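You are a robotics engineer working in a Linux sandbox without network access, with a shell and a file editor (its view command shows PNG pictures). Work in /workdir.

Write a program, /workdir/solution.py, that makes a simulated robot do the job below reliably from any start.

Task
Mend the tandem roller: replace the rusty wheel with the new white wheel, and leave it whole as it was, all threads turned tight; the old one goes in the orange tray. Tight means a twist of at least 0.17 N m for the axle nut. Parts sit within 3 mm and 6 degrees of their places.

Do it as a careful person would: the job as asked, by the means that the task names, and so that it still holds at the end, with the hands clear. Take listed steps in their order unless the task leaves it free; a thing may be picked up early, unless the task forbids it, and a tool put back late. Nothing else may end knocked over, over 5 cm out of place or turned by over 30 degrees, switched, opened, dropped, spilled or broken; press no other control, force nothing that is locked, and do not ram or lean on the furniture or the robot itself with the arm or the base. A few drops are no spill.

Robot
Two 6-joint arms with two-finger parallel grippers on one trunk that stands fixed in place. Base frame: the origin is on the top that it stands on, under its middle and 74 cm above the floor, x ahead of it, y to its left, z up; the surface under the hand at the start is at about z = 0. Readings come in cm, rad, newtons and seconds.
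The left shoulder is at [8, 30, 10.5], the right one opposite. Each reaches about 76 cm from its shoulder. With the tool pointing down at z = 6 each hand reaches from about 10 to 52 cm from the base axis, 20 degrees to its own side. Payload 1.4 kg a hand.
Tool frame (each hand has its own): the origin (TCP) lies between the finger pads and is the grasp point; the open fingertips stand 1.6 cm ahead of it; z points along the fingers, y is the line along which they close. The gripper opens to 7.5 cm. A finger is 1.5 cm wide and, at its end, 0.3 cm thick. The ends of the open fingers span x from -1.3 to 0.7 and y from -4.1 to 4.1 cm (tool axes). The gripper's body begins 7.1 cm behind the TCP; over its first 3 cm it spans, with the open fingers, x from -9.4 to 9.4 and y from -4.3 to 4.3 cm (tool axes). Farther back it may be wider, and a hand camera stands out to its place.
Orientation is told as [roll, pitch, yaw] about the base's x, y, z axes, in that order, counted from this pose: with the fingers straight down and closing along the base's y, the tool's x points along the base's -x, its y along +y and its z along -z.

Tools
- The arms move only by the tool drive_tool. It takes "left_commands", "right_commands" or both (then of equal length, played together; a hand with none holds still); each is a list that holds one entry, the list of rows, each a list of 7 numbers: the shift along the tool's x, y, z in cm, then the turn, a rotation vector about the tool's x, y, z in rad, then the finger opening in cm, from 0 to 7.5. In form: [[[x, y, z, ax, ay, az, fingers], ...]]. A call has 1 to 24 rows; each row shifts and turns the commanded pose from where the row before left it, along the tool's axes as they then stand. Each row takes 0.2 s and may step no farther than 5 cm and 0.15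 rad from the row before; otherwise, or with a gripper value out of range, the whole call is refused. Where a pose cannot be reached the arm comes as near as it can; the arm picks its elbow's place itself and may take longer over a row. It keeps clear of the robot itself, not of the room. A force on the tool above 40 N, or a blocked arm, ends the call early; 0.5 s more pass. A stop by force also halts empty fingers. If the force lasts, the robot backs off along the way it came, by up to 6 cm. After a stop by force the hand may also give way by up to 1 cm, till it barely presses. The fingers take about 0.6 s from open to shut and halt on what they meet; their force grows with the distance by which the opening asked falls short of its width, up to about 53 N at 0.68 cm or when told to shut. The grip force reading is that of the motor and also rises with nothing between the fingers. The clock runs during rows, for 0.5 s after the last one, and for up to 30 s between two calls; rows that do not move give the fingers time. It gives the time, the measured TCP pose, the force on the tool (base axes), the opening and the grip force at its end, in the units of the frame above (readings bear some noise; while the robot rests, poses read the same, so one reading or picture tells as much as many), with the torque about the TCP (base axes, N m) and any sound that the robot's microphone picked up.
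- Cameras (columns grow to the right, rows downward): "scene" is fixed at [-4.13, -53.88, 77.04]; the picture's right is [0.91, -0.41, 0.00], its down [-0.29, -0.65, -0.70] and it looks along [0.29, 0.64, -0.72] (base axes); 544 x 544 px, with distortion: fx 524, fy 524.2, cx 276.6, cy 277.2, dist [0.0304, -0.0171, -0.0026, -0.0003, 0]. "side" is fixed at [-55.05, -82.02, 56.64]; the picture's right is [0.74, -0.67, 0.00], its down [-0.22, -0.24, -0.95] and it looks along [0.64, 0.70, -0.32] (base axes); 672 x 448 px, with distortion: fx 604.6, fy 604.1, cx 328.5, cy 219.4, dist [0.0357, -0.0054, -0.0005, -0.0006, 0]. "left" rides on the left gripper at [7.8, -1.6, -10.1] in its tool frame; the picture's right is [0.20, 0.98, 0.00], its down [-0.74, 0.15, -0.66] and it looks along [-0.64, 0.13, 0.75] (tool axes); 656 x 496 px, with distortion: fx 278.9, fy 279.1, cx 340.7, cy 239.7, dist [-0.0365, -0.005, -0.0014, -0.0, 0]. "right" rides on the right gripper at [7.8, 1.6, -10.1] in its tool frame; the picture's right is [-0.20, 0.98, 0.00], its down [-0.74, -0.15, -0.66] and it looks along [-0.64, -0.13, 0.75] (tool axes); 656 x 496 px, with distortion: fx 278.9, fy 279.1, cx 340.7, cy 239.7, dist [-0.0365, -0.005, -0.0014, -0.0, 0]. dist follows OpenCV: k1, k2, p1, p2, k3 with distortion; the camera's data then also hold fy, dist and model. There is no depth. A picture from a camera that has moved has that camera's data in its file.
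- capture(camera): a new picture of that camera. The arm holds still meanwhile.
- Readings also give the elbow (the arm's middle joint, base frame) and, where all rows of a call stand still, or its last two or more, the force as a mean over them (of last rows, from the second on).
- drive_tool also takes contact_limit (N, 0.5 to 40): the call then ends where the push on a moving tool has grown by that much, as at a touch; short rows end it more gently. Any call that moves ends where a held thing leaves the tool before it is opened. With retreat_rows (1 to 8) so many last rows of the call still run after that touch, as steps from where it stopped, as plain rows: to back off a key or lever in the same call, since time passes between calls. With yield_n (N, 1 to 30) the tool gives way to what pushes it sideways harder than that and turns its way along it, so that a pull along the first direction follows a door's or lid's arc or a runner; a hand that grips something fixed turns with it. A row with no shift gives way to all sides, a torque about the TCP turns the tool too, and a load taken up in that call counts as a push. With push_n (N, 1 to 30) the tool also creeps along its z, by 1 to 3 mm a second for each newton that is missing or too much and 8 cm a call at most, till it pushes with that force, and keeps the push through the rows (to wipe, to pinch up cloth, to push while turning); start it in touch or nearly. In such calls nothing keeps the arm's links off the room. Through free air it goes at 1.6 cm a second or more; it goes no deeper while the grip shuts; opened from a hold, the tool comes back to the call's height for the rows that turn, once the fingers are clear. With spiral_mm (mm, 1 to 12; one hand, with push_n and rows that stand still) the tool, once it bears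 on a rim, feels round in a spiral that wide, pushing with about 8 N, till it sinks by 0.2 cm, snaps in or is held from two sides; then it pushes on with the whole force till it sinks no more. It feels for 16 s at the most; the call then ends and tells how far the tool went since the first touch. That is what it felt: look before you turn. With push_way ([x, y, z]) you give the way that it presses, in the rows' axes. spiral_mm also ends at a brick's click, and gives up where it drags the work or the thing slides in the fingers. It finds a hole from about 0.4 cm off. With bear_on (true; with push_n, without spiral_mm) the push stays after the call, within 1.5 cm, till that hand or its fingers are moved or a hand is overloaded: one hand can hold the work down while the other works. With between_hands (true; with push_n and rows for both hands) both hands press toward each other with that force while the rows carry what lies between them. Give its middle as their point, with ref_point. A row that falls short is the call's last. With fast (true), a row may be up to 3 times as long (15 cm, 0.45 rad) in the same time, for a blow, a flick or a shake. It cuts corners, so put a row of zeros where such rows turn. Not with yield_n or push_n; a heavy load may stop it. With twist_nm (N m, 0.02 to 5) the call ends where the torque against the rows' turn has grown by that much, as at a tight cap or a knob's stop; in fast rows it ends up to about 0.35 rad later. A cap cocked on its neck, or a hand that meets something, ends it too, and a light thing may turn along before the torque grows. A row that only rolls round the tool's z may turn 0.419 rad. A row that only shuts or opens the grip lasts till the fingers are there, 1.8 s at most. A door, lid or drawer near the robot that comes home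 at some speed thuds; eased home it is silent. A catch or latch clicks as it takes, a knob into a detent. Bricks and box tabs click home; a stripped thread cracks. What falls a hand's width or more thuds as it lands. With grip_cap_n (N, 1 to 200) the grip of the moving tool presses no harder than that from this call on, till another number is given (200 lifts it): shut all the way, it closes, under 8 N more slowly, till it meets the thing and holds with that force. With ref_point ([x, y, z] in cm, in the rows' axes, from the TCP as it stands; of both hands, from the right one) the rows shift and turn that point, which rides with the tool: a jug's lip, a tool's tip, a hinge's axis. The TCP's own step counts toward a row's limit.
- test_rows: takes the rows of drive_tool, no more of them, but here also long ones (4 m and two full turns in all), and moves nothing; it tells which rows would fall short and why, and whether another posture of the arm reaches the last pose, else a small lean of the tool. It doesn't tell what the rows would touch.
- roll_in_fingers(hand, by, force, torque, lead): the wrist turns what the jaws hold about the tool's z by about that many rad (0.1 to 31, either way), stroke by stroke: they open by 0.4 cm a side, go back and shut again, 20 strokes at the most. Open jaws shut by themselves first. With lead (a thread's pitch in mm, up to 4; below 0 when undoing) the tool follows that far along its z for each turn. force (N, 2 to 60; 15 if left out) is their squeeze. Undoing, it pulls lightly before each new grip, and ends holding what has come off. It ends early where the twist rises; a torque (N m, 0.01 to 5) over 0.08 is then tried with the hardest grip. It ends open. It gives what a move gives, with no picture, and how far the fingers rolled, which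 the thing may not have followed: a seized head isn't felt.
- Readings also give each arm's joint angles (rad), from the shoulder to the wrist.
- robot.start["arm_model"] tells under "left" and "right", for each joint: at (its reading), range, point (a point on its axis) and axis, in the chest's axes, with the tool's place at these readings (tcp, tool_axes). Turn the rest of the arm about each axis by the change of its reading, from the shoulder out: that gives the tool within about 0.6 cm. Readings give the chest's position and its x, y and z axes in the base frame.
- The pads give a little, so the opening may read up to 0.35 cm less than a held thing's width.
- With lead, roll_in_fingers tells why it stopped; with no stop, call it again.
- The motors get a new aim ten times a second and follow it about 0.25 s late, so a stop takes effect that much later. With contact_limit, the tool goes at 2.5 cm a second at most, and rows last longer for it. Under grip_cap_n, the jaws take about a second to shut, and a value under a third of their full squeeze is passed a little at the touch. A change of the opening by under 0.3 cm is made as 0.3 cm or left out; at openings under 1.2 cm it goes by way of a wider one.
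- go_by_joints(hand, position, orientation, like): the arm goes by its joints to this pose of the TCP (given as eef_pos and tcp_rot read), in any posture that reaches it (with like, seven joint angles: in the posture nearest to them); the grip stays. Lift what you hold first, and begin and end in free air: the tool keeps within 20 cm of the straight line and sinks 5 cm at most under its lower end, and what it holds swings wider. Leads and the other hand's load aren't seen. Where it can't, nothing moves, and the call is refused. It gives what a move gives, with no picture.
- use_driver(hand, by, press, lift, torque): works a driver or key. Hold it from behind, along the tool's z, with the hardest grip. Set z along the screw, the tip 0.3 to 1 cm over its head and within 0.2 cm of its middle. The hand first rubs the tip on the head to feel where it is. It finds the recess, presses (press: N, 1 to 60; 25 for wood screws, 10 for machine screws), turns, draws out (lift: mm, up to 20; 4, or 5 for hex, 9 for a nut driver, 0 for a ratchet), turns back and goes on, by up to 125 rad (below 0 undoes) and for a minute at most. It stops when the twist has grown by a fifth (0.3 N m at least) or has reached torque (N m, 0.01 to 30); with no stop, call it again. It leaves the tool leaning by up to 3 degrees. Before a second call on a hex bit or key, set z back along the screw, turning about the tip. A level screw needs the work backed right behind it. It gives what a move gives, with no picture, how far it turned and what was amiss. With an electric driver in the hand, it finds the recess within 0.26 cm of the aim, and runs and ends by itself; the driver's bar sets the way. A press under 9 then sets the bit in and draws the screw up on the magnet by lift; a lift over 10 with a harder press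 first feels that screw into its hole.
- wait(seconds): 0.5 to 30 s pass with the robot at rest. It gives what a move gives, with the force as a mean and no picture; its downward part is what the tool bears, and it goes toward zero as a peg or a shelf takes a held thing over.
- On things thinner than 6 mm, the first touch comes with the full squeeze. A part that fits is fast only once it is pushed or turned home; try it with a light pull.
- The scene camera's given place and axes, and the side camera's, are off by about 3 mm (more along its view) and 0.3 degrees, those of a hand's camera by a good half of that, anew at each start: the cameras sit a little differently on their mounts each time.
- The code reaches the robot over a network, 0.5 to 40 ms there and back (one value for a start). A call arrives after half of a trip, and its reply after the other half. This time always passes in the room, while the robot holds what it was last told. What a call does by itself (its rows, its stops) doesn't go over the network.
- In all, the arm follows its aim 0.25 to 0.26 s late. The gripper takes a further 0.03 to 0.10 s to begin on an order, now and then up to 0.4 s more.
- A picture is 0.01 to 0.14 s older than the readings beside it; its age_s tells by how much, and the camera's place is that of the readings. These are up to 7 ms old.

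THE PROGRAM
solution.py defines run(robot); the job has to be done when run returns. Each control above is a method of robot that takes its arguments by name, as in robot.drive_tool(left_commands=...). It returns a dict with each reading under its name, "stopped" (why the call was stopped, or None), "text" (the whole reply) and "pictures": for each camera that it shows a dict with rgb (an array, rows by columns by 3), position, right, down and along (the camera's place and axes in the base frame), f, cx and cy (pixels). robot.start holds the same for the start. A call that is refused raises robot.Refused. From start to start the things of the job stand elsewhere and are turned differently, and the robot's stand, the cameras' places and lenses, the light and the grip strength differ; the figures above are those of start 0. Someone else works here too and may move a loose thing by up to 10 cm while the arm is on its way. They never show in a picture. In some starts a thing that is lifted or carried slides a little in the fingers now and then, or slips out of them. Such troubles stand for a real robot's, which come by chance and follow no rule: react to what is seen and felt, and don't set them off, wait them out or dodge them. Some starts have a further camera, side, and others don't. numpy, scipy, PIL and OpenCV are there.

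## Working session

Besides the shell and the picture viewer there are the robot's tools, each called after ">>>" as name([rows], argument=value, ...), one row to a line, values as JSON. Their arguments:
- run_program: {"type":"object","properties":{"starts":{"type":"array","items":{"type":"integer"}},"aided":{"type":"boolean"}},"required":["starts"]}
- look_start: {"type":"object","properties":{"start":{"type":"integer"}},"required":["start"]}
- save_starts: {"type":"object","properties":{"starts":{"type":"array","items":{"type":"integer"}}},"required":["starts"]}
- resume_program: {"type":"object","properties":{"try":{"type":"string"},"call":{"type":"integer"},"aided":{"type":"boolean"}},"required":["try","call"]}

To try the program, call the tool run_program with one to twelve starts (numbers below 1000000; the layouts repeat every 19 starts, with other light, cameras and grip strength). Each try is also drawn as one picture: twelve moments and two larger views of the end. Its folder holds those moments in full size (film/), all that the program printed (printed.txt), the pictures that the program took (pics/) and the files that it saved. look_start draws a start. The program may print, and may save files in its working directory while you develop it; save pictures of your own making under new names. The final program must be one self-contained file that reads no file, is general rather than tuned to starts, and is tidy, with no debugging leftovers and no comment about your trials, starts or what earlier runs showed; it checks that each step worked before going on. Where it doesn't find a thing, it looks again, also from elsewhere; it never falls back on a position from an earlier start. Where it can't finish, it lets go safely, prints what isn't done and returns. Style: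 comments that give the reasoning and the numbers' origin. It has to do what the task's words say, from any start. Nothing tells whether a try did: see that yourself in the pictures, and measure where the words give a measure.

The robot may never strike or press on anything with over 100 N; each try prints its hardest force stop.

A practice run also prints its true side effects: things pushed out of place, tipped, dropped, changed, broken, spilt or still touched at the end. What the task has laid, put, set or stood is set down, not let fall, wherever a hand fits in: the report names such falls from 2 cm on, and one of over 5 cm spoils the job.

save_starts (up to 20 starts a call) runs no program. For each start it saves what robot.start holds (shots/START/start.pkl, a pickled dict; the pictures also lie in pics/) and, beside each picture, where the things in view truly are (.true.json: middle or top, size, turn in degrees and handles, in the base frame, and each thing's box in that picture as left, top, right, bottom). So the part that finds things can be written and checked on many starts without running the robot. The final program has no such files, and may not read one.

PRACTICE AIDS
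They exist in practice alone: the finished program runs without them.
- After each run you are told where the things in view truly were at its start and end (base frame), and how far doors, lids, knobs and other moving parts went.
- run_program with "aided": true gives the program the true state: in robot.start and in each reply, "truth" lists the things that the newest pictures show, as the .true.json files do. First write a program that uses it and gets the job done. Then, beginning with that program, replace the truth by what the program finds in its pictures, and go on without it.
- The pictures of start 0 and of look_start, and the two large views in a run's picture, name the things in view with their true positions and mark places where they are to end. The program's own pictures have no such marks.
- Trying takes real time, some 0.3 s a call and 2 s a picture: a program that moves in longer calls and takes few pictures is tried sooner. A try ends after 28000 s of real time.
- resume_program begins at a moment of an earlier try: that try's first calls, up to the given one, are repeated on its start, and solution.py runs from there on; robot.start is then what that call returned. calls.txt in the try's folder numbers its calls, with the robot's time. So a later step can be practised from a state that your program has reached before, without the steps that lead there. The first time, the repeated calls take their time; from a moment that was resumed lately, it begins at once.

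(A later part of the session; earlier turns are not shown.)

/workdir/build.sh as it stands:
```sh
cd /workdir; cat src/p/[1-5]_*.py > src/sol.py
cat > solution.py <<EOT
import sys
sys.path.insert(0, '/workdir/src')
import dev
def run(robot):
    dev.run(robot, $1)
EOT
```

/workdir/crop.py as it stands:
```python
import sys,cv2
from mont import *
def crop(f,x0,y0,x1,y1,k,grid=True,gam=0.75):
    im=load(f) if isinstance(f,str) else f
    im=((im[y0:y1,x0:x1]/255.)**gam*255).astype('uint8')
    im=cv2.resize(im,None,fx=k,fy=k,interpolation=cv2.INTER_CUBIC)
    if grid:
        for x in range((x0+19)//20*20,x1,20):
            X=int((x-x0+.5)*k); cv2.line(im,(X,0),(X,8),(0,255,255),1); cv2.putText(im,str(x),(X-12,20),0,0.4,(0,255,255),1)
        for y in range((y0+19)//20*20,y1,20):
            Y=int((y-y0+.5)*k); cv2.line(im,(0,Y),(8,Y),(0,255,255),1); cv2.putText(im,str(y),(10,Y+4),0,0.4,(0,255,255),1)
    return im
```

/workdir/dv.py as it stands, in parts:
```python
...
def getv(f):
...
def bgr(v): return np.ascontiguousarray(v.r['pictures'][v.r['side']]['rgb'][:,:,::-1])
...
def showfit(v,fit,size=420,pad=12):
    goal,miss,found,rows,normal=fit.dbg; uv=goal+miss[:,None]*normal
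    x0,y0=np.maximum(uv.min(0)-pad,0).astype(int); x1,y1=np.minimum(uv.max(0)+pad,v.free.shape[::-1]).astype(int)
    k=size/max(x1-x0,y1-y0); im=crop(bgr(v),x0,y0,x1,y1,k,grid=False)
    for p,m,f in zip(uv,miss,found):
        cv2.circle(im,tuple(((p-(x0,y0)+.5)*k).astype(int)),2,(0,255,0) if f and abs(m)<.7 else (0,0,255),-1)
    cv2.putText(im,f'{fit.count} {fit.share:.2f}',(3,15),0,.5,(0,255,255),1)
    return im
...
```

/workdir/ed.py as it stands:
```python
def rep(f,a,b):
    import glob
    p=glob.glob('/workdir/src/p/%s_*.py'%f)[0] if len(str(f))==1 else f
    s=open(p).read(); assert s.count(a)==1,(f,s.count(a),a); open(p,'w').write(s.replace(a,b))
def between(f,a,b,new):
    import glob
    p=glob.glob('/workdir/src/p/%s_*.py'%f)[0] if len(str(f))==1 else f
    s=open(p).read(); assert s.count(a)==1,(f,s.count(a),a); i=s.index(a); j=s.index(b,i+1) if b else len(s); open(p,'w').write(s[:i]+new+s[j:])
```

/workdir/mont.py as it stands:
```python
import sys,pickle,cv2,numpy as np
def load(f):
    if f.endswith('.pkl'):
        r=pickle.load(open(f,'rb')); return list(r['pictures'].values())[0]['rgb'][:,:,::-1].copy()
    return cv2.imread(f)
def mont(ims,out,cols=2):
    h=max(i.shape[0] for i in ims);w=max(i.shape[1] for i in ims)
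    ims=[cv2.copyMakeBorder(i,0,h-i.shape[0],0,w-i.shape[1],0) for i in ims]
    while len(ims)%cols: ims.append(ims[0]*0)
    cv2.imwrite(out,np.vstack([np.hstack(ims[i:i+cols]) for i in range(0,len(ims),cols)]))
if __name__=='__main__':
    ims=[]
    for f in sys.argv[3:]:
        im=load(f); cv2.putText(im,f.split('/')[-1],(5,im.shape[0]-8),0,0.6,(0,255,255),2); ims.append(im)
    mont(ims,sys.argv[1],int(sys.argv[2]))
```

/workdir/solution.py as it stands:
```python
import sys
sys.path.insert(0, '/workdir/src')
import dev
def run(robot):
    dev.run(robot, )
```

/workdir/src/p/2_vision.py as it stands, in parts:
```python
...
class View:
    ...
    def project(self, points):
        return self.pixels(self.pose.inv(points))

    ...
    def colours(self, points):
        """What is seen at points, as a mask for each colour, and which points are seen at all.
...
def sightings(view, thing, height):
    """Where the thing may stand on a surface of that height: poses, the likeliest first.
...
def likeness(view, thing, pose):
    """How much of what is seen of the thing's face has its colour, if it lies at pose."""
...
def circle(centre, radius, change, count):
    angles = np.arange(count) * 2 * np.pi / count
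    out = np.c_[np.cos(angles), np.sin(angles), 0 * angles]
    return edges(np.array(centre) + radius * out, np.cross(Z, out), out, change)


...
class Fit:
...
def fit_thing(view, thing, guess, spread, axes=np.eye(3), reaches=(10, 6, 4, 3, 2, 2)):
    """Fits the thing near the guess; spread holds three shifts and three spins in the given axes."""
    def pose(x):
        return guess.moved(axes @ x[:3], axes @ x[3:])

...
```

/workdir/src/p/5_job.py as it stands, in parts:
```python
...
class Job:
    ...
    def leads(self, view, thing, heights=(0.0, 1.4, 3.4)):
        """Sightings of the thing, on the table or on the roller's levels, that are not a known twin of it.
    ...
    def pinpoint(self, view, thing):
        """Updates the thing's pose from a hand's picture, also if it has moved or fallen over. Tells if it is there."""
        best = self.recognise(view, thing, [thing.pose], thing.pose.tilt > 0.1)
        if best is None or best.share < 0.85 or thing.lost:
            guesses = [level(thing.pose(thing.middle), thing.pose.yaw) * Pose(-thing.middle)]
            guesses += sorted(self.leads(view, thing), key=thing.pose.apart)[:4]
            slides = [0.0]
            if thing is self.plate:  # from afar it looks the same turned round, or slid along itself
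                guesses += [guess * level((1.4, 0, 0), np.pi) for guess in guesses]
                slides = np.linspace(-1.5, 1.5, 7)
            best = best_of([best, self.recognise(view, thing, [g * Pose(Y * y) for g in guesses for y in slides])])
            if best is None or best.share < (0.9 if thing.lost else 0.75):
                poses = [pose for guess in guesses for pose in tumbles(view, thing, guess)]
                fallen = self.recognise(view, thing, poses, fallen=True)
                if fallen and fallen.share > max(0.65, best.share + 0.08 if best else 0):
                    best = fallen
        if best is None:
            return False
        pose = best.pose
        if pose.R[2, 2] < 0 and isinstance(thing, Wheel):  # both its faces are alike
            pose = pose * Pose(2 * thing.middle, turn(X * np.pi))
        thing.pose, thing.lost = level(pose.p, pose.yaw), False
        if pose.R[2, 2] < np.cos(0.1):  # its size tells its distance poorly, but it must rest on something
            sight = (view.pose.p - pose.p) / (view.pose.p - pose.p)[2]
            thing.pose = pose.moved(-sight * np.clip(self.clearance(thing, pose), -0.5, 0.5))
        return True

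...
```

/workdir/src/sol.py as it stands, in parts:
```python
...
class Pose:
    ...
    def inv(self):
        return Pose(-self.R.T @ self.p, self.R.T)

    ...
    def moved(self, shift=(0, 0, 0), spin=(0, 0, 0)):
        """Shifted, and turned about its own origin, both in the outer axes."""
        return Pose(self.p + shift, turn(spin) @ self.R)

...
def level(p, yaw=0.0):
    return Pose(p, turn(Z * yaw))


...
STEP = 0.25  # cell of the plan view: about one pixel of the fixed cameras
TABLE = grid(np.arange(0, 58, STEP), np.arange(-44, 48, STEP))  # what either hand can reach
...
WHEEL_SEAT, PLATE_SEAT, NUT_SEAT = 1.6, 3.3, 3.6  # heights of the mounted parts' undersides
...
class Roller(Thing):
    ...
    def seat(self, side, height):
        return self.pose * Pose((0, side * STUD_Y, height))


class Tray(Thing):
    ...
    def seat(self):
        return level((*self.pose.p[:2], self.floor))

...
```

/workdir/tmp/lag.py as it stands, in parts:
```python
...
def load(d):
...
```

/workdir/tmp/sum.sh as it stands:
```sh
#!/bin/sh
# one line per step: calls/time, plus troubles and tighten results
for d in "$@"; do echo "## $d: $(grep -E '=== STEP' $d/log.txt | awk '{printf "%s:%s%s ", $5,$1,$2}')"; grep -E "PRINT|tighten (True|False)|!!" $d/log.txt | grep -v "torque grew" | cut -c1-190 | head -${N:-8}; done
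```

```bash
cd /workdir && cat > tmp/one.py <<'E'
import sys; sys.path.insert(0,'/workdir')
from dv import *
ims=[]
for f in ['019_start2/v0196_right','019_start4/v0082_left','019_start4/v0084_left','019_start4/v0129_right','023_start8/v0105_left','019_start5/v0195_right','019_start6/v0104_left','019_start7/v0278_right']:
    v=getv(f'runs/{f}.pkl'); job=v.job; th=job.plate
    x=fit_thing(v,th,th.pose,(1,1,.3,.03,.03,.1))
    print(f,x.count,round(x.share,2),v.O.inv(x.pose.p),'like',round(likeness(v,th,x.pose),2), v.O.inv(th.pose.p))
    th.lost=True
    for h in (0,1.4,3.4): print('    ',h,[(v.O.inv(l.p)[:2].round(1).tolist(),round(np.degrees(l.yaw)),round(l.score,2)) for l in job.leads(v,th,[h])])
    im=bgr(v)
    for u,w in v.project(th.pose(th.hull)): cv2.circle(im,(int(u),int(w)),2,(0,0,255),-1)
    ims.append(cv2.resize(im,None,fx=.45,fy=.45))
mont(ims,'tmp/o.png',4)
E
python tmp/one.py
```

```text
019_start2/v0196_right 111 0.92 [-0.01  0.06  3.21] like 1.0 [0.  0.  3.3]
     0 [([3.7, -0.6], -55, np.float64(0.52)), ([5.2, 9.4], -40, np.float64(0.39))]
     1.4 [([1.7, 0.4], 0, np.float64(0.52)), ([4.0, -9.3], 45, np.float64(0.35))]
     3.4 [([-1.0, -0.1], 0, np.float64(0.52))]
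019_start4/v0082_left 64 0.91 [-0.13 -0.03  3.35] like 1.0 [0.  0.  3.3]
     0 [([4.9, 2.7], 0, np.float64(0.55))]
     1.4 [([2.2, 1.0], -5, np.float64(0.55))]
     3.4 [([-1.6, 0.5], -10, np.float64(0.46))]
019_start4/v0084_left 113 0.97 [ 0.02 -0.01  3.34] like 1.0 [0.  0.  3.3]
     0 [([-0.5, 9.0], 0, np.float64(0.37)), ([-0.4, -11.0], -5, np.float64(0.37))]
     1.4 [([-0.1, -1.0], 5, np.float64(0.67)), ([-0.5, 9.0], 0, np.float64(0.38))]
     3.4 [([-0.1, -0.8], 5, np.float64(0.59)), ([-0.0, 9.2], 0, np.float64(0.39))]
019_start4/v0129_right 48 0.59 [-16.67  -0.84   0.43] like 0.88 [-16.59  -0.51   0.15]
     0 [([-16.1, 0.5], 0, np.float64(0.53))]
     1.4 []
     3.4 []
023_start8/v0105_left 109 0.95 [-0.01 -0.05  3.28] like 0.98 [0.  0.  3.3]
     0 [([-32.7, -22.5], -90, np.float64(0.53))]
     1.4 [([0.4, -1.0], 0, np.float64(0.58)), ([-28.5, -22.7], -55, np.float64(0.51))]
     3.4 [([-1.9, -0.3], -15, np.float64(0.54))]
019_start5/v0195_right 98 0.88 [0.07 0.03 3.24] like 1.0 [0.  0.  3.3]
     0 [([5.1, -0.5], -60, np.float64(0.55)), ([-28.2, 11.5], 10, np.float64(0.35)), ([5.5, 9.5], -40, np.float64(0.35))]
     1.4 [([1.3, 2.8], 65, np.float64(0.5)), ([5.3, -6.5], 70, np.float64(0.39))]
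     3.4 [([-1.2, 0.5], 0, np.float64(0.46))]
019_start6/v0104_left 107 0.92 [ 0.05 -0.06  3.35] like 0.78 [0.  0.  3.3]
     0 [([-32.0, -22.4], -90, np.float64(0.62))]
     1.4 [([-0.4, -1.2], 0, np.float64(0.6)), ([-27.8, -24.4], -35, np.float64(0.48))]
     3.4 [([-0.4, -0.7], 0, np.float64(0.54)), ([-24.5, -21.6], -30, np.float64(0.44)), ([0.8, 9.3], -10, np.float64(0.41))]
019_start7/v0278_right 104 0.83 [-0.09 -0.07  3.34] like 0.92 [ 0.07 -0.11  3.28]
     0 [([-0.5, 11.9], -10, np.float64(0.5))]
     1.4 [([-0.7, 2.2], 0, np.float64(0.75))]
     3.4 [([-0.5, 0.4], 5, np.float64(0.7)), ([-0.5, 10.4], 0, np.float64(0.42))]
```

View /workdir/tmp/o.png

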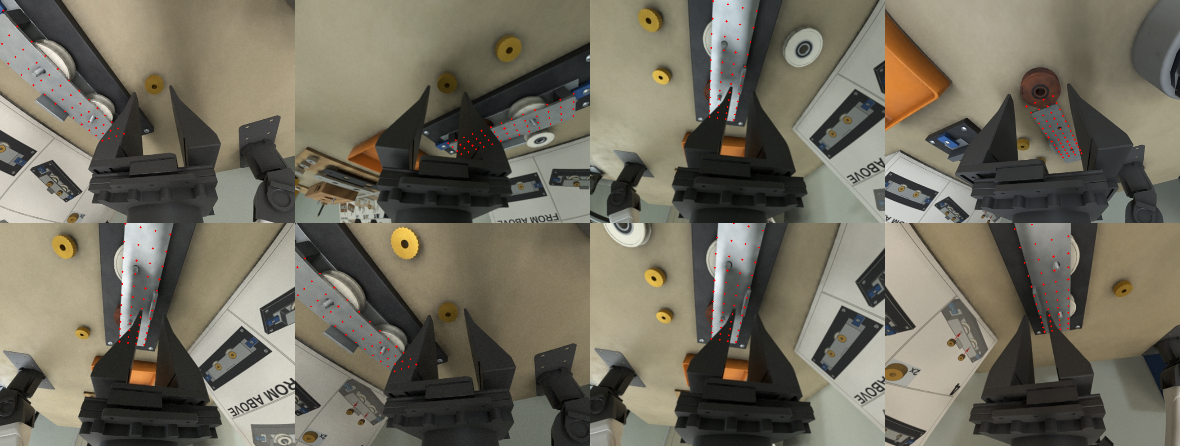

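```bash
cd /workdir && python - <<'E'
from ed import *
rep(5,'''            if thing is self.plate:  # from afar it looks the same turned round, or slid along itself
                guesses += [guess * level((1.4, 0, 0), np.pi) for guess in guesses]
''','''            if thing is self.plate:  # from afar it looks the same turned round or slid, and merges with the wheels
                guesses += [guess * level((1.4, 0, 0), np.pi) for guess in guesses] + [self.roller.seat(0, PLATE_SEAT)]
''')
E
sh build.sh ""; python tmp/det.py 2>&1 | tail -20 | cut -c1-200
```

```text
0 [-0.01 -0.24] 0.2 100 1.0 [0.29] tray (array([ 0.45, -0.75]), 0.46) wheel (array([-0.25, -0.7 ]), 0.49) [0.49, 0.38] 2.8
1 [-0.37  0.42] 0.0 204 0.98 [0.79, 0.16, 0.15] tray (array([-0.3,  0. ]), 0.99) wheel None [] 3.2
2 [0.24 0.58] -0.3 91 0.98 [0.2] tray (array([ 1.2 , -0.75]), 0.51) wheel None [0.38] 2.5
3 [-0.65  0.17] 0.1 105 0.98 [0.28, 0.17, 0.17, 0.15] tray (array([ 0.45, -0.75]), 0.75) wheel None [0.41] 2.9
4 [ 0.27 -0.22] 0.2 183 0.97 [0.6] tray (array([0.2, 0.5]), 0.59) wheel (array([ 0.2, -0.4]), 0.36) [0.36] 2.5
5 [0.4  0.72] -0.1 168 0.95 [0.48] tray (array([0.7, 0. ]), 0.91) wheel None [0.39, 0.36] 2.7
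6 [-0.64 -0.55] -0.3 203 1.0 [0.67, 0.16] tray (array([-0.55, -1.  ]), 0.96) wheel None [0.45] 2.7
7 [ 0.4  -0.44] -0.1 124 0.98 [0.33] tray (array([ 0.2 , -0.75]), 0.86) wheel None [] 2.4
8 [-0.17  1.03] 0.2 114 0.98 [0.3] tray (array([0.7, 0. ]), 0.5) wheel None [0.48, 0.39] 3.0
9 [0.53 0.58] 0.1 193 0.98 [0.59, 0.16] tray (array([-0.05,  0.25]), 0.81) wheel None [0.39, 0.45] 3.4
10 [ 0.16 -0.06] -0.2 189 0.99 [0.64, 0.18] tray None wheel None [0.36] 3.4
11 [ 0.16 -0.99] 0.1 118 1.0 [0.29] tray None wheel (array([ 0.25, -1.2 ]), 0.44) [0.44, 0.38] 3.3
12 [-0.51  0.65] -0.0 80 1.0 [0.24, 0.16] tray (array([0.2, 0. ]), 0.88) wheel None [0.36] 1.9
13 [-0.24 -0.24] -0.1 203 1.0 [0.69, 0.15] tray (array([-2.3 , -1.25]), 0.48) wheel (array([-0.4, -0.5]), 0.51) [0.51, 0.38, 0.38] 1.8
14 [-0.19 -0.3 ] 0.2 179 0.9 [0.65] tray (array([-0.8 ,  0.25]), 0.49) wheel (array([-0.25, -0.75]), 0.46) [0.46, 0.38, 0.36] 1.6
15 not found
16 not found
17 [0.28 0.23] -0.0 163 0.87 [0.54, 0.19, 0.16, 0.16] tray (array([-0.05,  0.75]), 0.46) wheel (array([0.25, 0.4 ]), 0.57) [0.57, 0.39, 0.36] 3.4
18 [0.88 0.44] -0.2 188 0.96 [0.69, 0.16, 0.15] tray None wheel None [] 3.4
```

>>> run_program(starts=[8,9,10,12,15,16], aided=true)

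```text
start 8: the program ran to its end; ended at 701 s after 350 calls; force stops 0; side effects: none; picture: runs/026_start8/film.png
truly, at the start (base frame, cm): white wheel middle [32.8, 4.6, 2.4], turned -90.0 degrees; white wheel middle [22.0, 16.6, 0.8], turned 46.0 degrees; side plate middle [33.5, 1.0, 4.1], turned -90.0 degrees; axle nut middle [32.8, 4.6, 4.2], turned -90.0 degrees; axle nut middle [32.8, -2.6, 4.2], turned -90.0 degrees; rusty wheel middle [32.8, -2.6, 2.4], turned -90.0 degrees; orange tray top [32.8, -22.5, 0.4], turned -90.0 degrees; orange tray middle [32.8, -22.5, 1.5], turned -90.0 degrees; plate gasket middle [35.8, -43.5, 2.0], turned 0.0 degrees; parts board middle [33.8, -46.5, 0.9], turned -90.0 degrees; plate nut middle [22.0, -40.7, 1.5], turned -90.0 degrees; backplate middle [35.8, -50.7, 2.1], turned 0.0 degrees; plate nut middle [22.0, -46.3, 1.5], turned -90.0 degrees; leaflet middle [57.4, 6.4, 13.3], turned -97.0 degrees; thumb turn middle [22.0, -52.1, 1.9], turned -90.0 degrees; door offcut middle [37.8, -69.0, 3.2], turned -90.0 degrees
truly, at the end (base frame, cm): white wheel middle [32.8, 4.6, 2.4], turned -90.0 degrees; white wheel middle [32.8, -2.6, 2.4], turned 151.0 degrees; side plate middle [33.6, 1.0, 4.1], turned -90.0 degrees; axle nut middle [32.8, 4.6, 4.2], turned -5.0 degrees; axle nut middle [32.8, -2.6, 4.2], turned 16.0 degrees; rusty wheel middle [32.9, -22.5, 1.2], turned -166.0 degrees; orange tray top [32.8, -22.5, 0.4], turned -90.0 degrees; orange tray middle [32.8, -22.5, 1.5], turned -90.0 degrees; plate gasket middle [35.8, -43.5, 2.0], turned 0.0 degrees; parts board middle [33.8, -46.5, 0.9], turned -90.0 degrees; backplate middle [35.8, -50.7, 2.1], turned 0.0 degrees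; plate nut middle [22.0, -40.7, 1.5], turned -90.0 degrees; plate nut middle [22.0, -46.3, 1.5], turned -90.0 degrees; leaflet middle [57.4, 6.4, 13.3], turned -97.0 degrees; thumb turn middle [22.0, -52.1, 1.9], turned -90.0 degrees; door offcut middle [37.8, -69.0, 3.2], turned -90.0 degrees
done

start 9: the program ran to its end; ended at 765 s after 407 calls; force stops 0; side effects: none; picture: runs/026_start9/film.png
truly, at the start (base frame, cm): white wheel middle [32.8, 4.6, 2.4], turned -90.0 degrees; white wheel middle [23.2, 21.3, 0.8], turned 55.0 degrees; side plate middle [33.5, 1.0, 4.1], turned -90.0 degrees; axle nut middle [32.8, 4.6, 4.2], turned -90.0 degrees; axle nut middle [32.8, -2.6, 4.2], turned -90.0 degrees; rusty wheel middle [32.8, -2.6, 2.4], turned -90.0 degrees; orange tray top [32.8, -22.5, 0.4], turned -90.0 degrees; orange tray middle [32.8, -22.5, 1.5], turned -90.0 degrees; plate gasket middle [35.8, -43.5, 2.0], turned 0.0 degrees; parts board middle [33.8, -46.5, 0.9], turned -90.0 degrees; plate nut middle [22.0, -40.7, 1.5], turned -90.0 degrees; backplate middle [35.8, -50.7, 2.1], turned 0.0 degrees; leaflet middle [53.0, -7.9, 13.3], turned -91.0 degrees; plate nut middle [22.0, -46.3, 1.5], turned -90.0 degrees; door offcut middle [37.8, -69.0, 3.2], turned -90.0 degrees; leaflet middle [58.9, -69.0, 13.3], turned -90.0 degrees
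truly, at the end (base frame, cm): white wheel middle [32.8, 4.6, 2.4], turned -90.0 degrees; white wheel middle [32.8, -2.6, 2.4], turned 146.0 degrees; side plate middle [33.4, 0.9, 4.1], turned -90.0 degrees; axle nut middle [32.8, 4.6, 4.2], turned -38.0 degrees; axle nut middle [32.8, -2.6, 4.2], turned -96.0 degrees; rusty wheel middle [32.9, -22.5, 1.2], turned -135.0 degrees; orange tray top [32.8, -22.5, 0.4], turned -90.0 degrees; orange tray middle [32.8, -22.5, 1.5], turned -90.0 degrees; plate gasket middle [35.8, -43.5, 2.0], turned 0.0 degrees; parts board middle [33.8, -46.5, 0.9], turned -90.0 degrees; plate nut middle [22.0, -40.7, 1.5], turned -90.0 degrees; backplate middle [35.8, -50.7, 2.1], turned 0.0 degrees; plate nut middle [22.0, -46.3, 1.5], turned -90.0 degrees; leaflet middle [53.0, -7.9, 13.3], turned -91.0 degrees; door offcut middle [37.8, -69.0, 3.2], turned -90.0 degrees; leaflet middle [58.9, -69.0, 13.3], turned -90.0 degrees
Trouble: the axle nut does not lie where it was put.
done

start 10: the program ran to its end; ended at 705 s after 364 calls; force stops 0; side effects: none; picture: runs/026_start10/film.png
truly, at the start (base frame, cm): white wheel middle [37.8, 9.6, 2.4], turned -90.0 degrees; white wheel middle [25.5, 11.7, 0.8], turned 63.0 degrees; side plate middle [38.5, 6.0, 4.1], turned -90.0 degrees; axle nut middle [37.8, 9.6, 4.2], turned -90.0 degrees; axle nut middle [37.8, 2.4, 4.2], turned -90.0 degrees; rusty wheel middle [37.8, 2.4, 2.4], turned -90.0 degrees; orange tray top [37.8, -17.5, 0.4], turned -90.0 degrees; plate gasket middle [40.8, -38.5, 2.0], turned 0.0 degrees; orange tray middle [37.8, -17.5, 1.5], turned -90.0 degrees; parts board middle [38.8, -41.5, 0.9], turned -90.0 degrees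; plate nut middle [27.0, -35.7, 1.5], turned -90.0 degrees; backplate middle [40.8, -45.7, 2.1], turned 0.0 degrees; leaflet middle [56.1, 17.3, 13.3], turned -91.0 degrees; plate nut middle [27.0, -41.3, 1.5], turned -90.0 degrees; thumb turn middle [27.0, -47.1, 1.9], turned -90.0 degrees; door offcut middle [42.8, -64.0, 3.2], turned -90.0 degrees
truly, at the end (base frame, cm): white wheel middle [37.8, 9.6, 2.4], turned -90.0 degrees; white wheel middle [37.9, 2.4, 2.4], turned 3.0 degrees; side plate middle [38.5, 6.0, 4.1], turned -89.0 degrees; axle nut middle [37.8, 9.6, 4.2], turned -39.0 degrees; axle nut middle [37.8, 2.4, 4.2], turned -139.0 degrees; rusty wheel middle [37.8, -17.5, 1.2], turned -15.0 degrees; orange tray top [37.8, -17.5, 0.4], turned -90.0 degrees; plate gasket middle [40.8, -38.5, 2.0], turned 0.0 degrees; orange tray middle [37.8, -17.5, 1.5], turned -90.0 degrees; parts board middle [38.8, -41.5, 0.9], turned -90.0 degrees; plate nut middle [27.0, -35.7, 1.5], turned -90.0 degrees; backplate middle [40.8, -45.7, 2.1], turned 0.0 degrees; leaflet middle [56.1, 17.3, 13.3], turned -91.0 degrees; plate nut middle [27.0, -41.3, 1.5], turned -90.0 degrees; thumb turn middle [27.0, -47.1, 1.9], turned -90.0 degrees; door offcut middle [42.8, -64.0, 3.2], turned -90.0 degrees
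done

start 12: the program ran to its end; ended at 759 s after 396 calls; force stops 0; side effects: none; picture: runs/026_start12/film.png
truly, at the start (base frame, cm): white wheel middle [32.8, 14.6, 2.4], turned -90.0 degrees; white wheel middle [17.8, 8.9, 0.8], turned 7.0 degrees; side plate middle [33.5, 11.0, 4.1], turned -90.0 degrees; axle nut middle [32.8, 14.6, 4.2], turned -90.0 degrees; axle nut middle [32.8, 7.4, 4.2], turned -90.0 degrees; rusty wheel middle [32.8, 7.4, 2.4], turned -90.0 degrees; orange tray top [32.8, -12.5, 0.4], turned -90.0 degrees; plate gasket middle [35.8, -33.5, 2.0], turned 0.0 degrees; leaflet middle [52.4, 20.5, 13.3], turned -75.0 degrees; parts board middle [33.8, -36.5, 0.9], turned -90.0 degrees; backplate middle [35.8, -40.7, 2.1], turned 0.0 degrees; plate nut middle [22.0, -30.7, 1.5], turned -90.0 degrees; orange tray middle [32.8, -12.5, 1.5], turned -90.0 degrees; plate nut middle [22.0, -36.3, 1.5], turned -90.0 degrees; thumb turn middle [22.0, -42.1, 1.9], turned -90.0 degrees; door offcut middle [37.8, -59.0, 3.2], turned -90.0 degrees
truly, at the end (base frame, cm): white wheel middle [32.8, 14.6, 2.4], turned -90.0 degrees; white wheel middle [32.8, 7.4, 2.4], turned -37.0 degrees; side plate middle [33.5, 11.1, 4.1], turned -90.0 degrees; axle nut middle [32.8, 14.6, 4.2], turned -35.0 degrees; axle nut middle [32.8, 7.4, 4.2], turned -40.0 degrees; rusty wheel middle [32.9, -12.6, 1.2], turned -121.0 degrees; orange tray top [33.2, -12.4, 0.4], turned -91.0 degrees; plate gasket middle [35.8, -33.5, 2.0], turned 0.0 degrees; leaflet middle [52.4, 20.5, 13.3], turned -75.0 degrees; parts board middle [33.8, -36.5, 0.9], turned -90.0 degrees; backplate middle [35.8, -40.7, 2.1], turned 0.0 degrees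; plate nut middle [22.0, -30.7, 1.5], turned -90.0 degrees; plate nut middle [22.0, -36.3, 1.5], turned -90.0 degrees; orange tray middle [33.2, -12.4, 1.5], turned -91.0 degrees; thumb turn middle [22.0, -42.1, 1.9], turned -90.0 degrees; door offcut middle [37.8, -59.0, 3.2], turned -90.0 degrees
Trouble: the new white wheel does not go on the stud.
done

start 15: the program ran to its end; ended at 255 s after 130 calls; force stops 0; side effects: none; picture: runs/026_start15/film.png
truly, at the start (base frame, cm): white wheel middle [32.8, 4.6, 2.4], turned -90.0 degrees; white wheel middle [25.5, -7.5, 0.8], turned -108.0 degrees; side plate middle [33.5, 1.0, 4.1], turned -90.0 degrees; axle nut middle [32.8, 4.6, 4.2], turned -90.0 degrees; axle nut middle [32.8, -2.6, 4.2], turned -90.0 degrees; rusty wheel middle [32.8, -2.6, 2.4], turned -90.0 degrees; orange tray top [32.8, -22.5, 0.4], turned -90.0 degrees; orange tray middle [32.8, -22.5, 1.5], turned -90.0 degrees; plate gasket middle [35.8, -43.5, 2.0], turned 0.0 degrees; parts board middle [33.8, -46.5, 0.9], turned -90.0 degrees; plate nut middle [22.0, -40.7, 1.5], turned -90.0 degrees; backplate middle [35.8, -50.7, 2.1], turned 0.0 degrees; leaflet middle [54.8, 9.5, 13.3], turned -89.0 degrees; plate nut middle [22.0, -46.3, 1.5], turned -90.0 degrees; door offcut middle [37.8, -69.0, 3.2], turned -90.0 degrees; leaflet middle [58.9, -69.0, 13.3], turned -90.0 degrees
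truly, at the end (base frame, cm): white wheel middle [32.8, 4.6, 2.4], turned -90.0 degrees; white wheel middle [25.5, -7.5, 0.8], turned -108.0 degrees; side plate middle [33.5, 1.0, 4.1], turned -90.0 degrees; axle nut middle [32.8, 4.6, 4.2], turned -90.0 degrees; axle nut middle [32.8, -2.6, 4.2], turned -90.0 degrees; rusty wheel middle [32.8, -2.6, 2.4], turned -90.0 degrees; orange tray top [32.8, -22.5, 0.4], turned -90.0 degrees; leaflet middle [54.8, 9.5, 13.3], turned -89.0 degrees; orange tray middle [32.8, -22.5, 1.5], turned -90.0 degrees; plate nut middle [22.0, -40.7, 1.5], turned -90.0 degrees; plate nut middle [22.0, -46.3, 1.5], turned -90.0 degrees; plate gasket middle [35.8, -43.5, 2.0], turned 0.0 degrees; parts board middle [33.8, -46.5, 0.9], turned -90.0 degrees
Trouble: the roller is not to be found.
Trouble: the roller is not to be found.
Trouble: the roller is not to be found.
Trouble: the roller is not to be found.
FAILED find the roller Trouble('the roller is not to be found')

start 16: the program ran to its end; ended at 253 s after 130 calls; force stops 0; side effects: none; picture: runs/026_start16/film.png
truly, at the start (base frame, cm): white wheel middle [27.8, 4.6, 2.4], turned -90.0 degrees; white wheel middle [11.0, 7.1, 0.8], turned -127.0 degrees; side plate middle [28.5, 1.0, 4.1], turned -90.0 degrees; axle nut middle [27.8, 4.6, 4.2], turned -90.0 degrees; axle nut middle [27.8, -2.6, 4.2], turned -90.0 degrees; rusty wheel middle [27.8, -2.6, 2.4], turned -90.0 degrees; orange tray top [27.8, -22.5, 0.4], turned -90.0 degrees; orange tray middle [27.8, -22.5, 1.5], turned -90.0 degrees; plate gasket middle [30.8, -43.5, 2.0], turned 0.0 degrees; parts board middle [28.8, -46.5, 0.9], turned -90.0 degrees; backplate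 middle [30.8, -50.7, 2.1], turned 0.0 degrees; plate nut middle [17.0, -40.7, 1.5], turned -90.0 degrees; leaflet middle [51.0, 0.0, 13.3], turned -91.0 degrees; door offcut middle [32.8, -69.0, 3.2], turned -90.0 degrees; leaflet middle [53.9, -69.0, 13.3], turned -90.0 degrees
truly, at the end (base frame, cm): white wheel middle [27.8, 4.6, 2.4], turned -90.0 degrees; white wheel middle [11.0, 7.1, 0.8], turned -127.0 degrees; side plate middle [28.5, 1.0, 4.1], turned -90.0 degrees; axle nut middle [27.8, 4.6, 4.2], turned -90.0 degrees; axle nut middle [27.8, -2.6, 4.2], turned -90.0 degrees; rusty wheel middle [27.8, -2.6, 2.4], turned -90.0 degrees; orange tray top [27.8, -22.5, 0.4], turned -90.0 degrees; orange tray middle [27.8, -22.5, 1.5], turned -90.0 degrees; leaflet middle [51.0, 0.0, 13.3], turned -91.0 degrees; plate nut middle [17.0, -40.7, 1.5], turned -90.0 degrees; plate nut middle [17.0, -46.3, 1.5], turned -90.0 degrees; plate gasket middle [30.8, -43.5, 2.0], turned 0.0 degrees; parts board middle [28.8, -46.5, 0.9], turned -90.0 degrees
Trouble: the roller is not to be found.
Trouble: the roller is not to be found.
Trouble: the roller is not to be found.
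Trouble: the roller is not to be found.
FAILED find the roller Trouble('the roller is not to be found')
```

```bash
cd /workdir; N=10 sh tmp/sum.sh runs/026_start{8,9,10,12}; head -20 runs/026_start15/log.txt | cut -c1-150; ls runs/026_start15/v* | head -12; python mont.py tmp/o.png 3 $(ls runs/026_start15/v*scene.pkl | head -3) $(ls runs/026_start16/v*scene.pkl | head -3)
```

```text
## runs/026_start8: 0:[00s] 1:[10s] 2:[1731s] 3:[61152s] 4:[113276s] 5:[130297s] 6:[131297s] 7:[155328s] 8:[187362s] 9:[215392s] 10:[283542s] 
[280 539s] tighten True [0.   0.26 0.21 0.28 0.24 0.19 0.13 0.19 0.19 0.36 0.39]
[347 694s] tighten True [0.   0.32 0.36]
[350 701s] PRINT done
## runs/026_start9: 0:[00s] 1:[10s] 2:[1528s] 3:[66149s] 4:[118272s] 5:[139291s] 6:[143297s] 7:[162320s] 8:[192355s] 9:[236406s] 10:[298551s] 
[296 548s] tighten True [0.   0.22 0.27 0.29]
[328 586s] PRINT Trouble: the axle nut does not lie where it was put.
[404 759s] tighten True [0.   0.34 0.38]
[407 765s] PRINT done
## runs/026_start10: 0:[00s] 1:[10s] 2:[2236s] 3:[76162s] 4:[131287s] 5:[149306s] 6:[153312s] 7:[171334s] 8:[203368s] 9:[238397s] 10:[300547s] 
[298 545s] tighten True [0.   0.21 0.19 0.2  0.31 0.32]
[361 699s] tighten True [0.   0.16 0.22 0.22 0.29 0.29]
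[364 705s] PRINT done
## runs/026_start12: 0:[00s] 1:[10s] 2:[913s] 3:[49133s] 4:[99259s] 5:[116279s] 6:[120285s] 7:[144316s] 8:[244444s] 9:[275473s] 10:[340618s] 
[201 404s] PRINT Trouble: the new white wheel does not go on the stud.
[338 616s] tighten True [0.   0.09 0.2  0.32 0.37]
[393 754s] tighten True [0.   0.3  0.33]
[396 759s] PRINT done
[0 0s] === STEP 0 find the roller real 0s
[1 0s] overview scene
[2 0s] overview side
[2 0s] go left [23.32 41.87 14.  ] 34 tilt 0
[4 6s] overview scene
[4 6s] go left [26.05 23.8  14.  ] -17 tilt 0
[6 10s] overview scene
[6 10s] go left [20.62 14.95 14.  ] -46 tilt 0
[8 13s] overview scene
[8 13s] go left [12.61 10.08 14.  ] -72 tilt 0
[10 17s] overview scene
[10 17s] go right [ 23.32 -41.85  14.  ] -34 tilt 0
[10 17s] go left [39.71 29.48 11.43] 0 tilt 1
[13 25s] overview scene
[13 25s] go right [ 26.05 -23.78  14.  ] 17 tilt 0
[15 29s] overview scene
[15 29s] go right [ 20.62 -14.93  14.  ] 46 tilt 0
[17 32s] overview scene
[17 32s] go right [ 12.61 -10.06  14.  ] 72 tilt 0
[19 36s] overview scene
runs/026_start15/v0001_scene.pkl
runs/026_start15/v0002_side.pkl
runs/026_start15/v0004_scene.pkl
runs/026_start15/v0006_scene.pkl
runs/026_start15/v0008_scene.pkl
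runs/026_start15/v0010_scene.pkl
runs/026_start15/v0013_scene.pkl
runs/026_start15/v0015_scene.pkl
runs/026_start15/v0017_scene.pkl
runs/026_start15/v0019_scene.pkl
runs/026_start15/v0021_scene.pkl
runs/026_start15/v0023_scene.pkl
```

View /workdir/tmp/o.png

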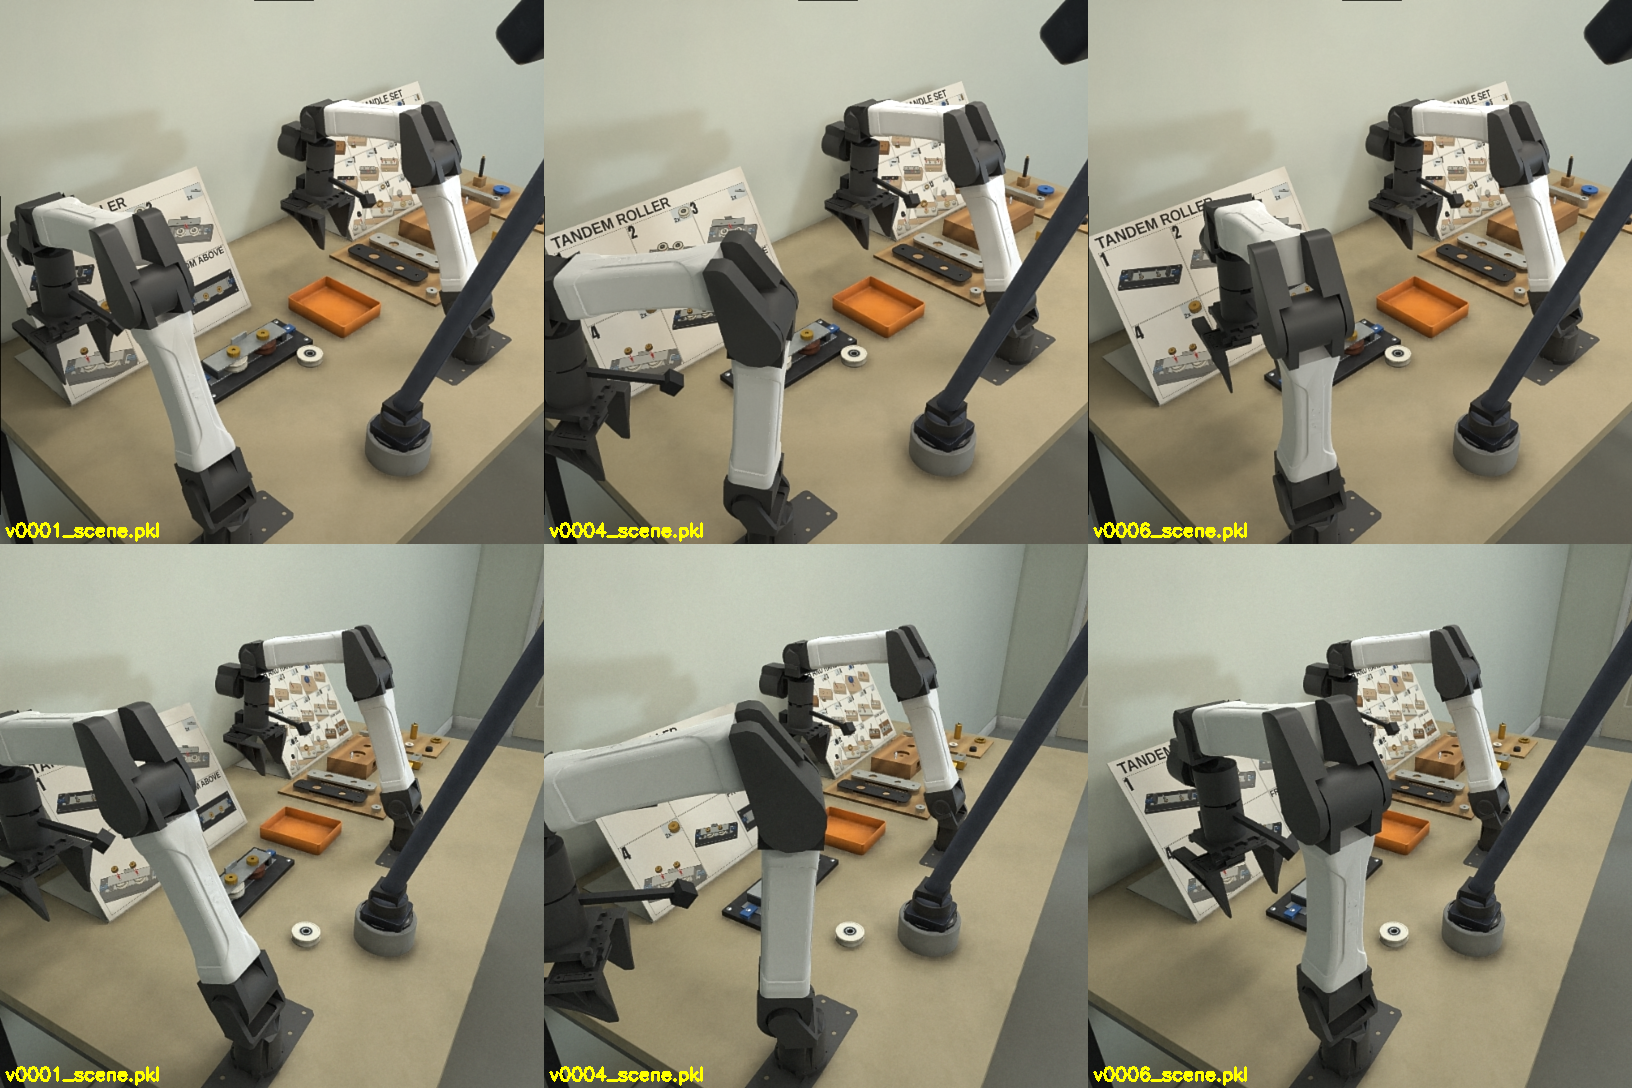

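```bash
cd /workdir && cat tmp/det.py | head -40; cat > tmp/one.py <<'E'
import sys; sys.path.insert(0,'/workdir')
from dv import *
ims=[]
for s in (15,16):
  for f in sorted(glob.glob(f'runs/026_start{s}/v*.pkl'))[:10]:
    r=pickle.load(open(f,'rb')); v=getv(f); O=level(r['O']); R=v.job.roller
    x=fit_thing(v,R,O,(1,1,.001,1e-4,1e-4,.05),reaches=(5,3,2,2))
    print(f[5:],x.count,round(x.share,2),O.inv(x.pose.p),[(O.inv(l.p)[:2].round(1).tolist(),round(np.degrees(l.yaw)),round(float(l.score),2)) for l in sightings(v,R,0)])
    im=bgr(v); im[v.free==0]//=2
    if 'scene' in f and len(ims)%5<5 and int(f.split('/v')[1][:4])<11: ims.append(cv2.resize(im,None,fx=.5,fy=.5))
mont(ims,'tmp/o.png',5)
E
python tmp/one.py
```

```text
import sys,json,pickle,time; sys.path.insert(0,'/workdir/src')
from sol import *
np.set_printoptions(precision=2,suppress=True,linewidth=200)
class R:
    def __init__(s,st): s.start=st
    def capture(s,camera): return s.start
for s in range(19):
    st=pickle.load(open(f'shots/{s}/start.pkl','rb'))
    T=json.load(open(f'shots/{s}/pics/000_scene.true.json'))['things']
    w=np.array([t['centre'] for t in T if t['name']=='white wheel' and t['centre'][2]<1][0])
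    o=np.array([t['centre'] for t in T if t['name']=='side plate'][0])-(0.7,0,4.1)
    j=Job(R(st)); t=time.time(); v=j.overview(); j.lookouts=lambda: [v]
    try: j.find_roller()
    except Trouble: print(s,"not found"); continue
    def d(x,p): return None if x.pose is None else ((x.pose.p-p)[:2],round(float(getattr(x.pose,'score',0)),2))
    print(s,d(j.roller,o)[0],round(np.degrees(j.roller.pose.yaw),1),j.last.count,round(j.last.share,2),[round(float(p.score),2) for p in sightings(v,j.roller,0)],'tray',d(j.tray,o+(0,-23.5,0)),'wheel',d(j.spare,w),[round(float(p.score),2) for p in j.leads(v,j.spare)],round(time.time()-t,1))
    im=v.rgb[:,:,::-1].astype('uint8').copy(); im[v.free==0]=im[v.free==0]//2+np.array([100,0,0],'uint8'); globals().setdefault('ims',[]).append(cv2.resize(im,(360,360)))
sys.path.insert(0,'/workdir'); from mont import mont; mont(ims[:10],'tmp/m.png',5)
026_start15/v0001_scene.pkl 44 0.55 [ 0.26 -0.19  0.  ] [([0.5, -0.8], 5, 0.21), ([-17.3, 22.2], 75, 0.15)]
026_start15/v0002_side.pkl 169 0.97 [0.12 0.33 0.  ] []
026_start15/v0004_scene.pkl 31 0.47 [ 0.17 -0.18  0.  ] [([0.5, -0.8], 5, 0.18), ([-4.0, 44.0], 65, 0.15)]
026_start15/v0006_scene.pkl 31 0.48 [ 0.2  -0.18  0.  ] [([0.5, -0.8], 5, 0.18)]
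026_start15/v0008_scene.pkl 27 0.44 [ 0.23 -0.18  0.  ] [([0.5, -0.8], 5, 0.18), ([19.0, -18.0], 50, 0.16)]
026_start15/v0010_scene.pkl 0 0.0 [0. 0. 0.] []
026_start15/v0013_scene.pkl 44 0.55 [ 0.23 -0.19  0.  ] [([0.7, -0.8], 5, 0.2)]
026_start15/v0015_scene.pkl 41 0.51 [ 0.2  -0.19  0.  ] [([0.5, -0.8], 5, 0.21)]
026_start15/v0017_scene.pkl 44 0.55 [ 0.19 -0.19  0.  ] [([0.5, -0.8], 5, 0.2), ([-17.3, 22.2], 75, 0.15)]
026_start15/v0019_scene.pkl 42 0.52 [ 0.19 -0.19  0.  ] [([0.5, -0.8], 5, 0.2), ([20.0, -41.5], 50, 0.17), ([-17.3, 22.2], 75, 0.15)]
026_start16/v0001_scene.pkl 73 1.0 [-0.3  -0.26  0.  ] [([0.4, 45.0], -90, 0.16), ([-1.3, -1.0], 5, 0.16)]
026_start16/v0002_side.pkl 102 0.97 [ 0.26 -0.29 -0.  ] []
026_start16/v0004_scene.pkl 16 1.0 [-0.25 -0.2   0.  ] []
026_start16/v0006_scene.pkl 25 1.0 [-0.25 -0.21 -0.  ] [([0.4, 45.0], -90, 0.16)]
026_start16/v0008_scene.pkl 41 0.91 [-0.24 -0.21 -0.  ] [([-1.1, 0.5], -5, 0.18), ([0.7, 45.0], -90, 0.15)]
026_start16/v0010_scene.pkl 49 0.91 [-0.19 -0.23 -0.  ] [([-0.6, 0.2], 0, 0.2), ([1.2, 45.0], -90, 0.15), ([-9.3, 14.8], 65, 0.15)]
026_start16/v0013_scene.pkl 71 0.99 [-0.29 -0.26  0.  ] [([0.4, 45.0], -90, 0.16)]
026_start16/v0015_scene.pkl 72 1.0 [-0.3  -0.29  0.  ] [([-1.3, -1.0], 5, 0.16), ([0.4, 45.0], -90, 0.16)]
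026_start16/v0017_scene.pkl 71 0.99 [-0.3  -0.27  0.  ] [([0.4, 45.0], -90, 0.15)]
026_start16/v0019_scene.pkl 71 0.99 [-0.3  -0.27  0.  ] [([0.4, 45.0], -90, 0.16)]
```

View /workdir/tmp/o.png

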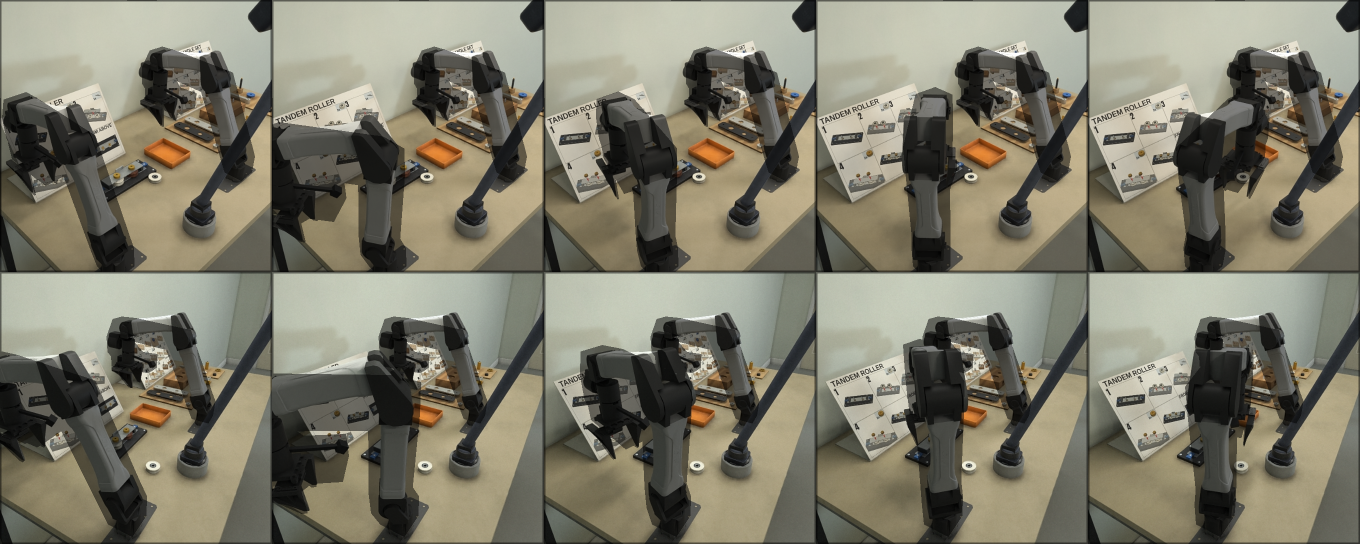

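```bash
cd /workdir && cat > tmp/one.py <<'E'
import sys; sys.path.insert(0,'/workdir')
from dv import *
ims=[]
for f in ['026_start15/v0001_scene','026_start15/v0002_side','026_start16/v0001_scene','026_start16/v0002_side']:
    v=getv(f'runs/{f}.pkl'); O=level(v.r['O']); R=v.job.roller
    for d in [(0,0,0),(0,-1,0),(0,1,0),(1,0,0),(-1,0,0)]:
        x=fit_thing(v,R,O.moved(d),(1,1,.001,1e-4,1e-4,.05),reaches=(5,3,2,2)); print(f,x.count,round(x.share,2),O.inv(x.pose.p))
        if d==(0,0,0): ims.append(showfit(v,x,420))
    m,seen=v.colours(TABLE+Z*1.5); im=np.zeros(seen.shape+(3,),'uint8'); im[seen]=120; im[m['dark']&seen]=0; im[m['blue']&seen]=(255,0,0); im[~seen]=(60,60,160)
    c=((O.p-TABLE[0,0])/STEP).astype(int); ims.append(cv2.resize(im[c[0]-40:c[0]+40,c[1]-70:c[1]+70],None,fx=3,fy=3,interpolation=0))
mont(ims[::2]+ims[1::2],'tmp/o.png',4)
E
python tmp/one.py
```

```text
026_start15/v0001_scene 44 0.55 [ 0.26 -0.19  0.  ]
026_start15/v0001_scene 41 0.51 [ 0.26 -0.2  -0.  ]
026_start15/v0001_scene 35 0.44 [0.26 0.89 0.  ]
026_start15/v0001_scene 66 0.85 [ 1.3  -0.19  0.  ]
026_start15/v0001_scene 17 0.21 [-0.77  0.41 -0.  ]
026_start15/v0002_side 169 0.97 [0.12 0.33 0.  ]
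026_start15/v0002_side 168 0.96 [0.12 0.33 0.  ]
026_start15/v0002_side 171 0.98 [0.12 0.35 0.  ]
026_start15/v0002_side 168 0.96 [0.12 0.33 0.  ]
026_start15/v0002_side 69 0.4 [-0.44  0.4   0.  ]
026_start16/v0001_scene 73 1.0 [-0.3  -0.26  0.  ]
026_start16/v0001_scene 73 1.0 [-0.3  -0.27  0.  ]
026_start16/v0001_scene 73 1.0 [-0.3  -0.25  0.  ]
026_start16/v0001_scene 31 0.45 [ 0.84 -0.17  0.  ]
026_start16/v0001_scene 73 1.0 [-0.3  -0.26  0.  ]
026_start16/v0002_side 102 0.97 [ 0.26 -0.29 -0.  ]
026_start16/v0002_side 101 0.96 [ 0.26 -0.29 -0.  ]
026_start16/v0002_side 102 0.96 [ 0.26 -0.28 -0.  ]
026_start16/v0002_side 101 0.95 [ 0.27 -0.29 -0.  ]
026_start16/v0002_side 35 0.34 [-0.99 -0.29 -0.  ]
```

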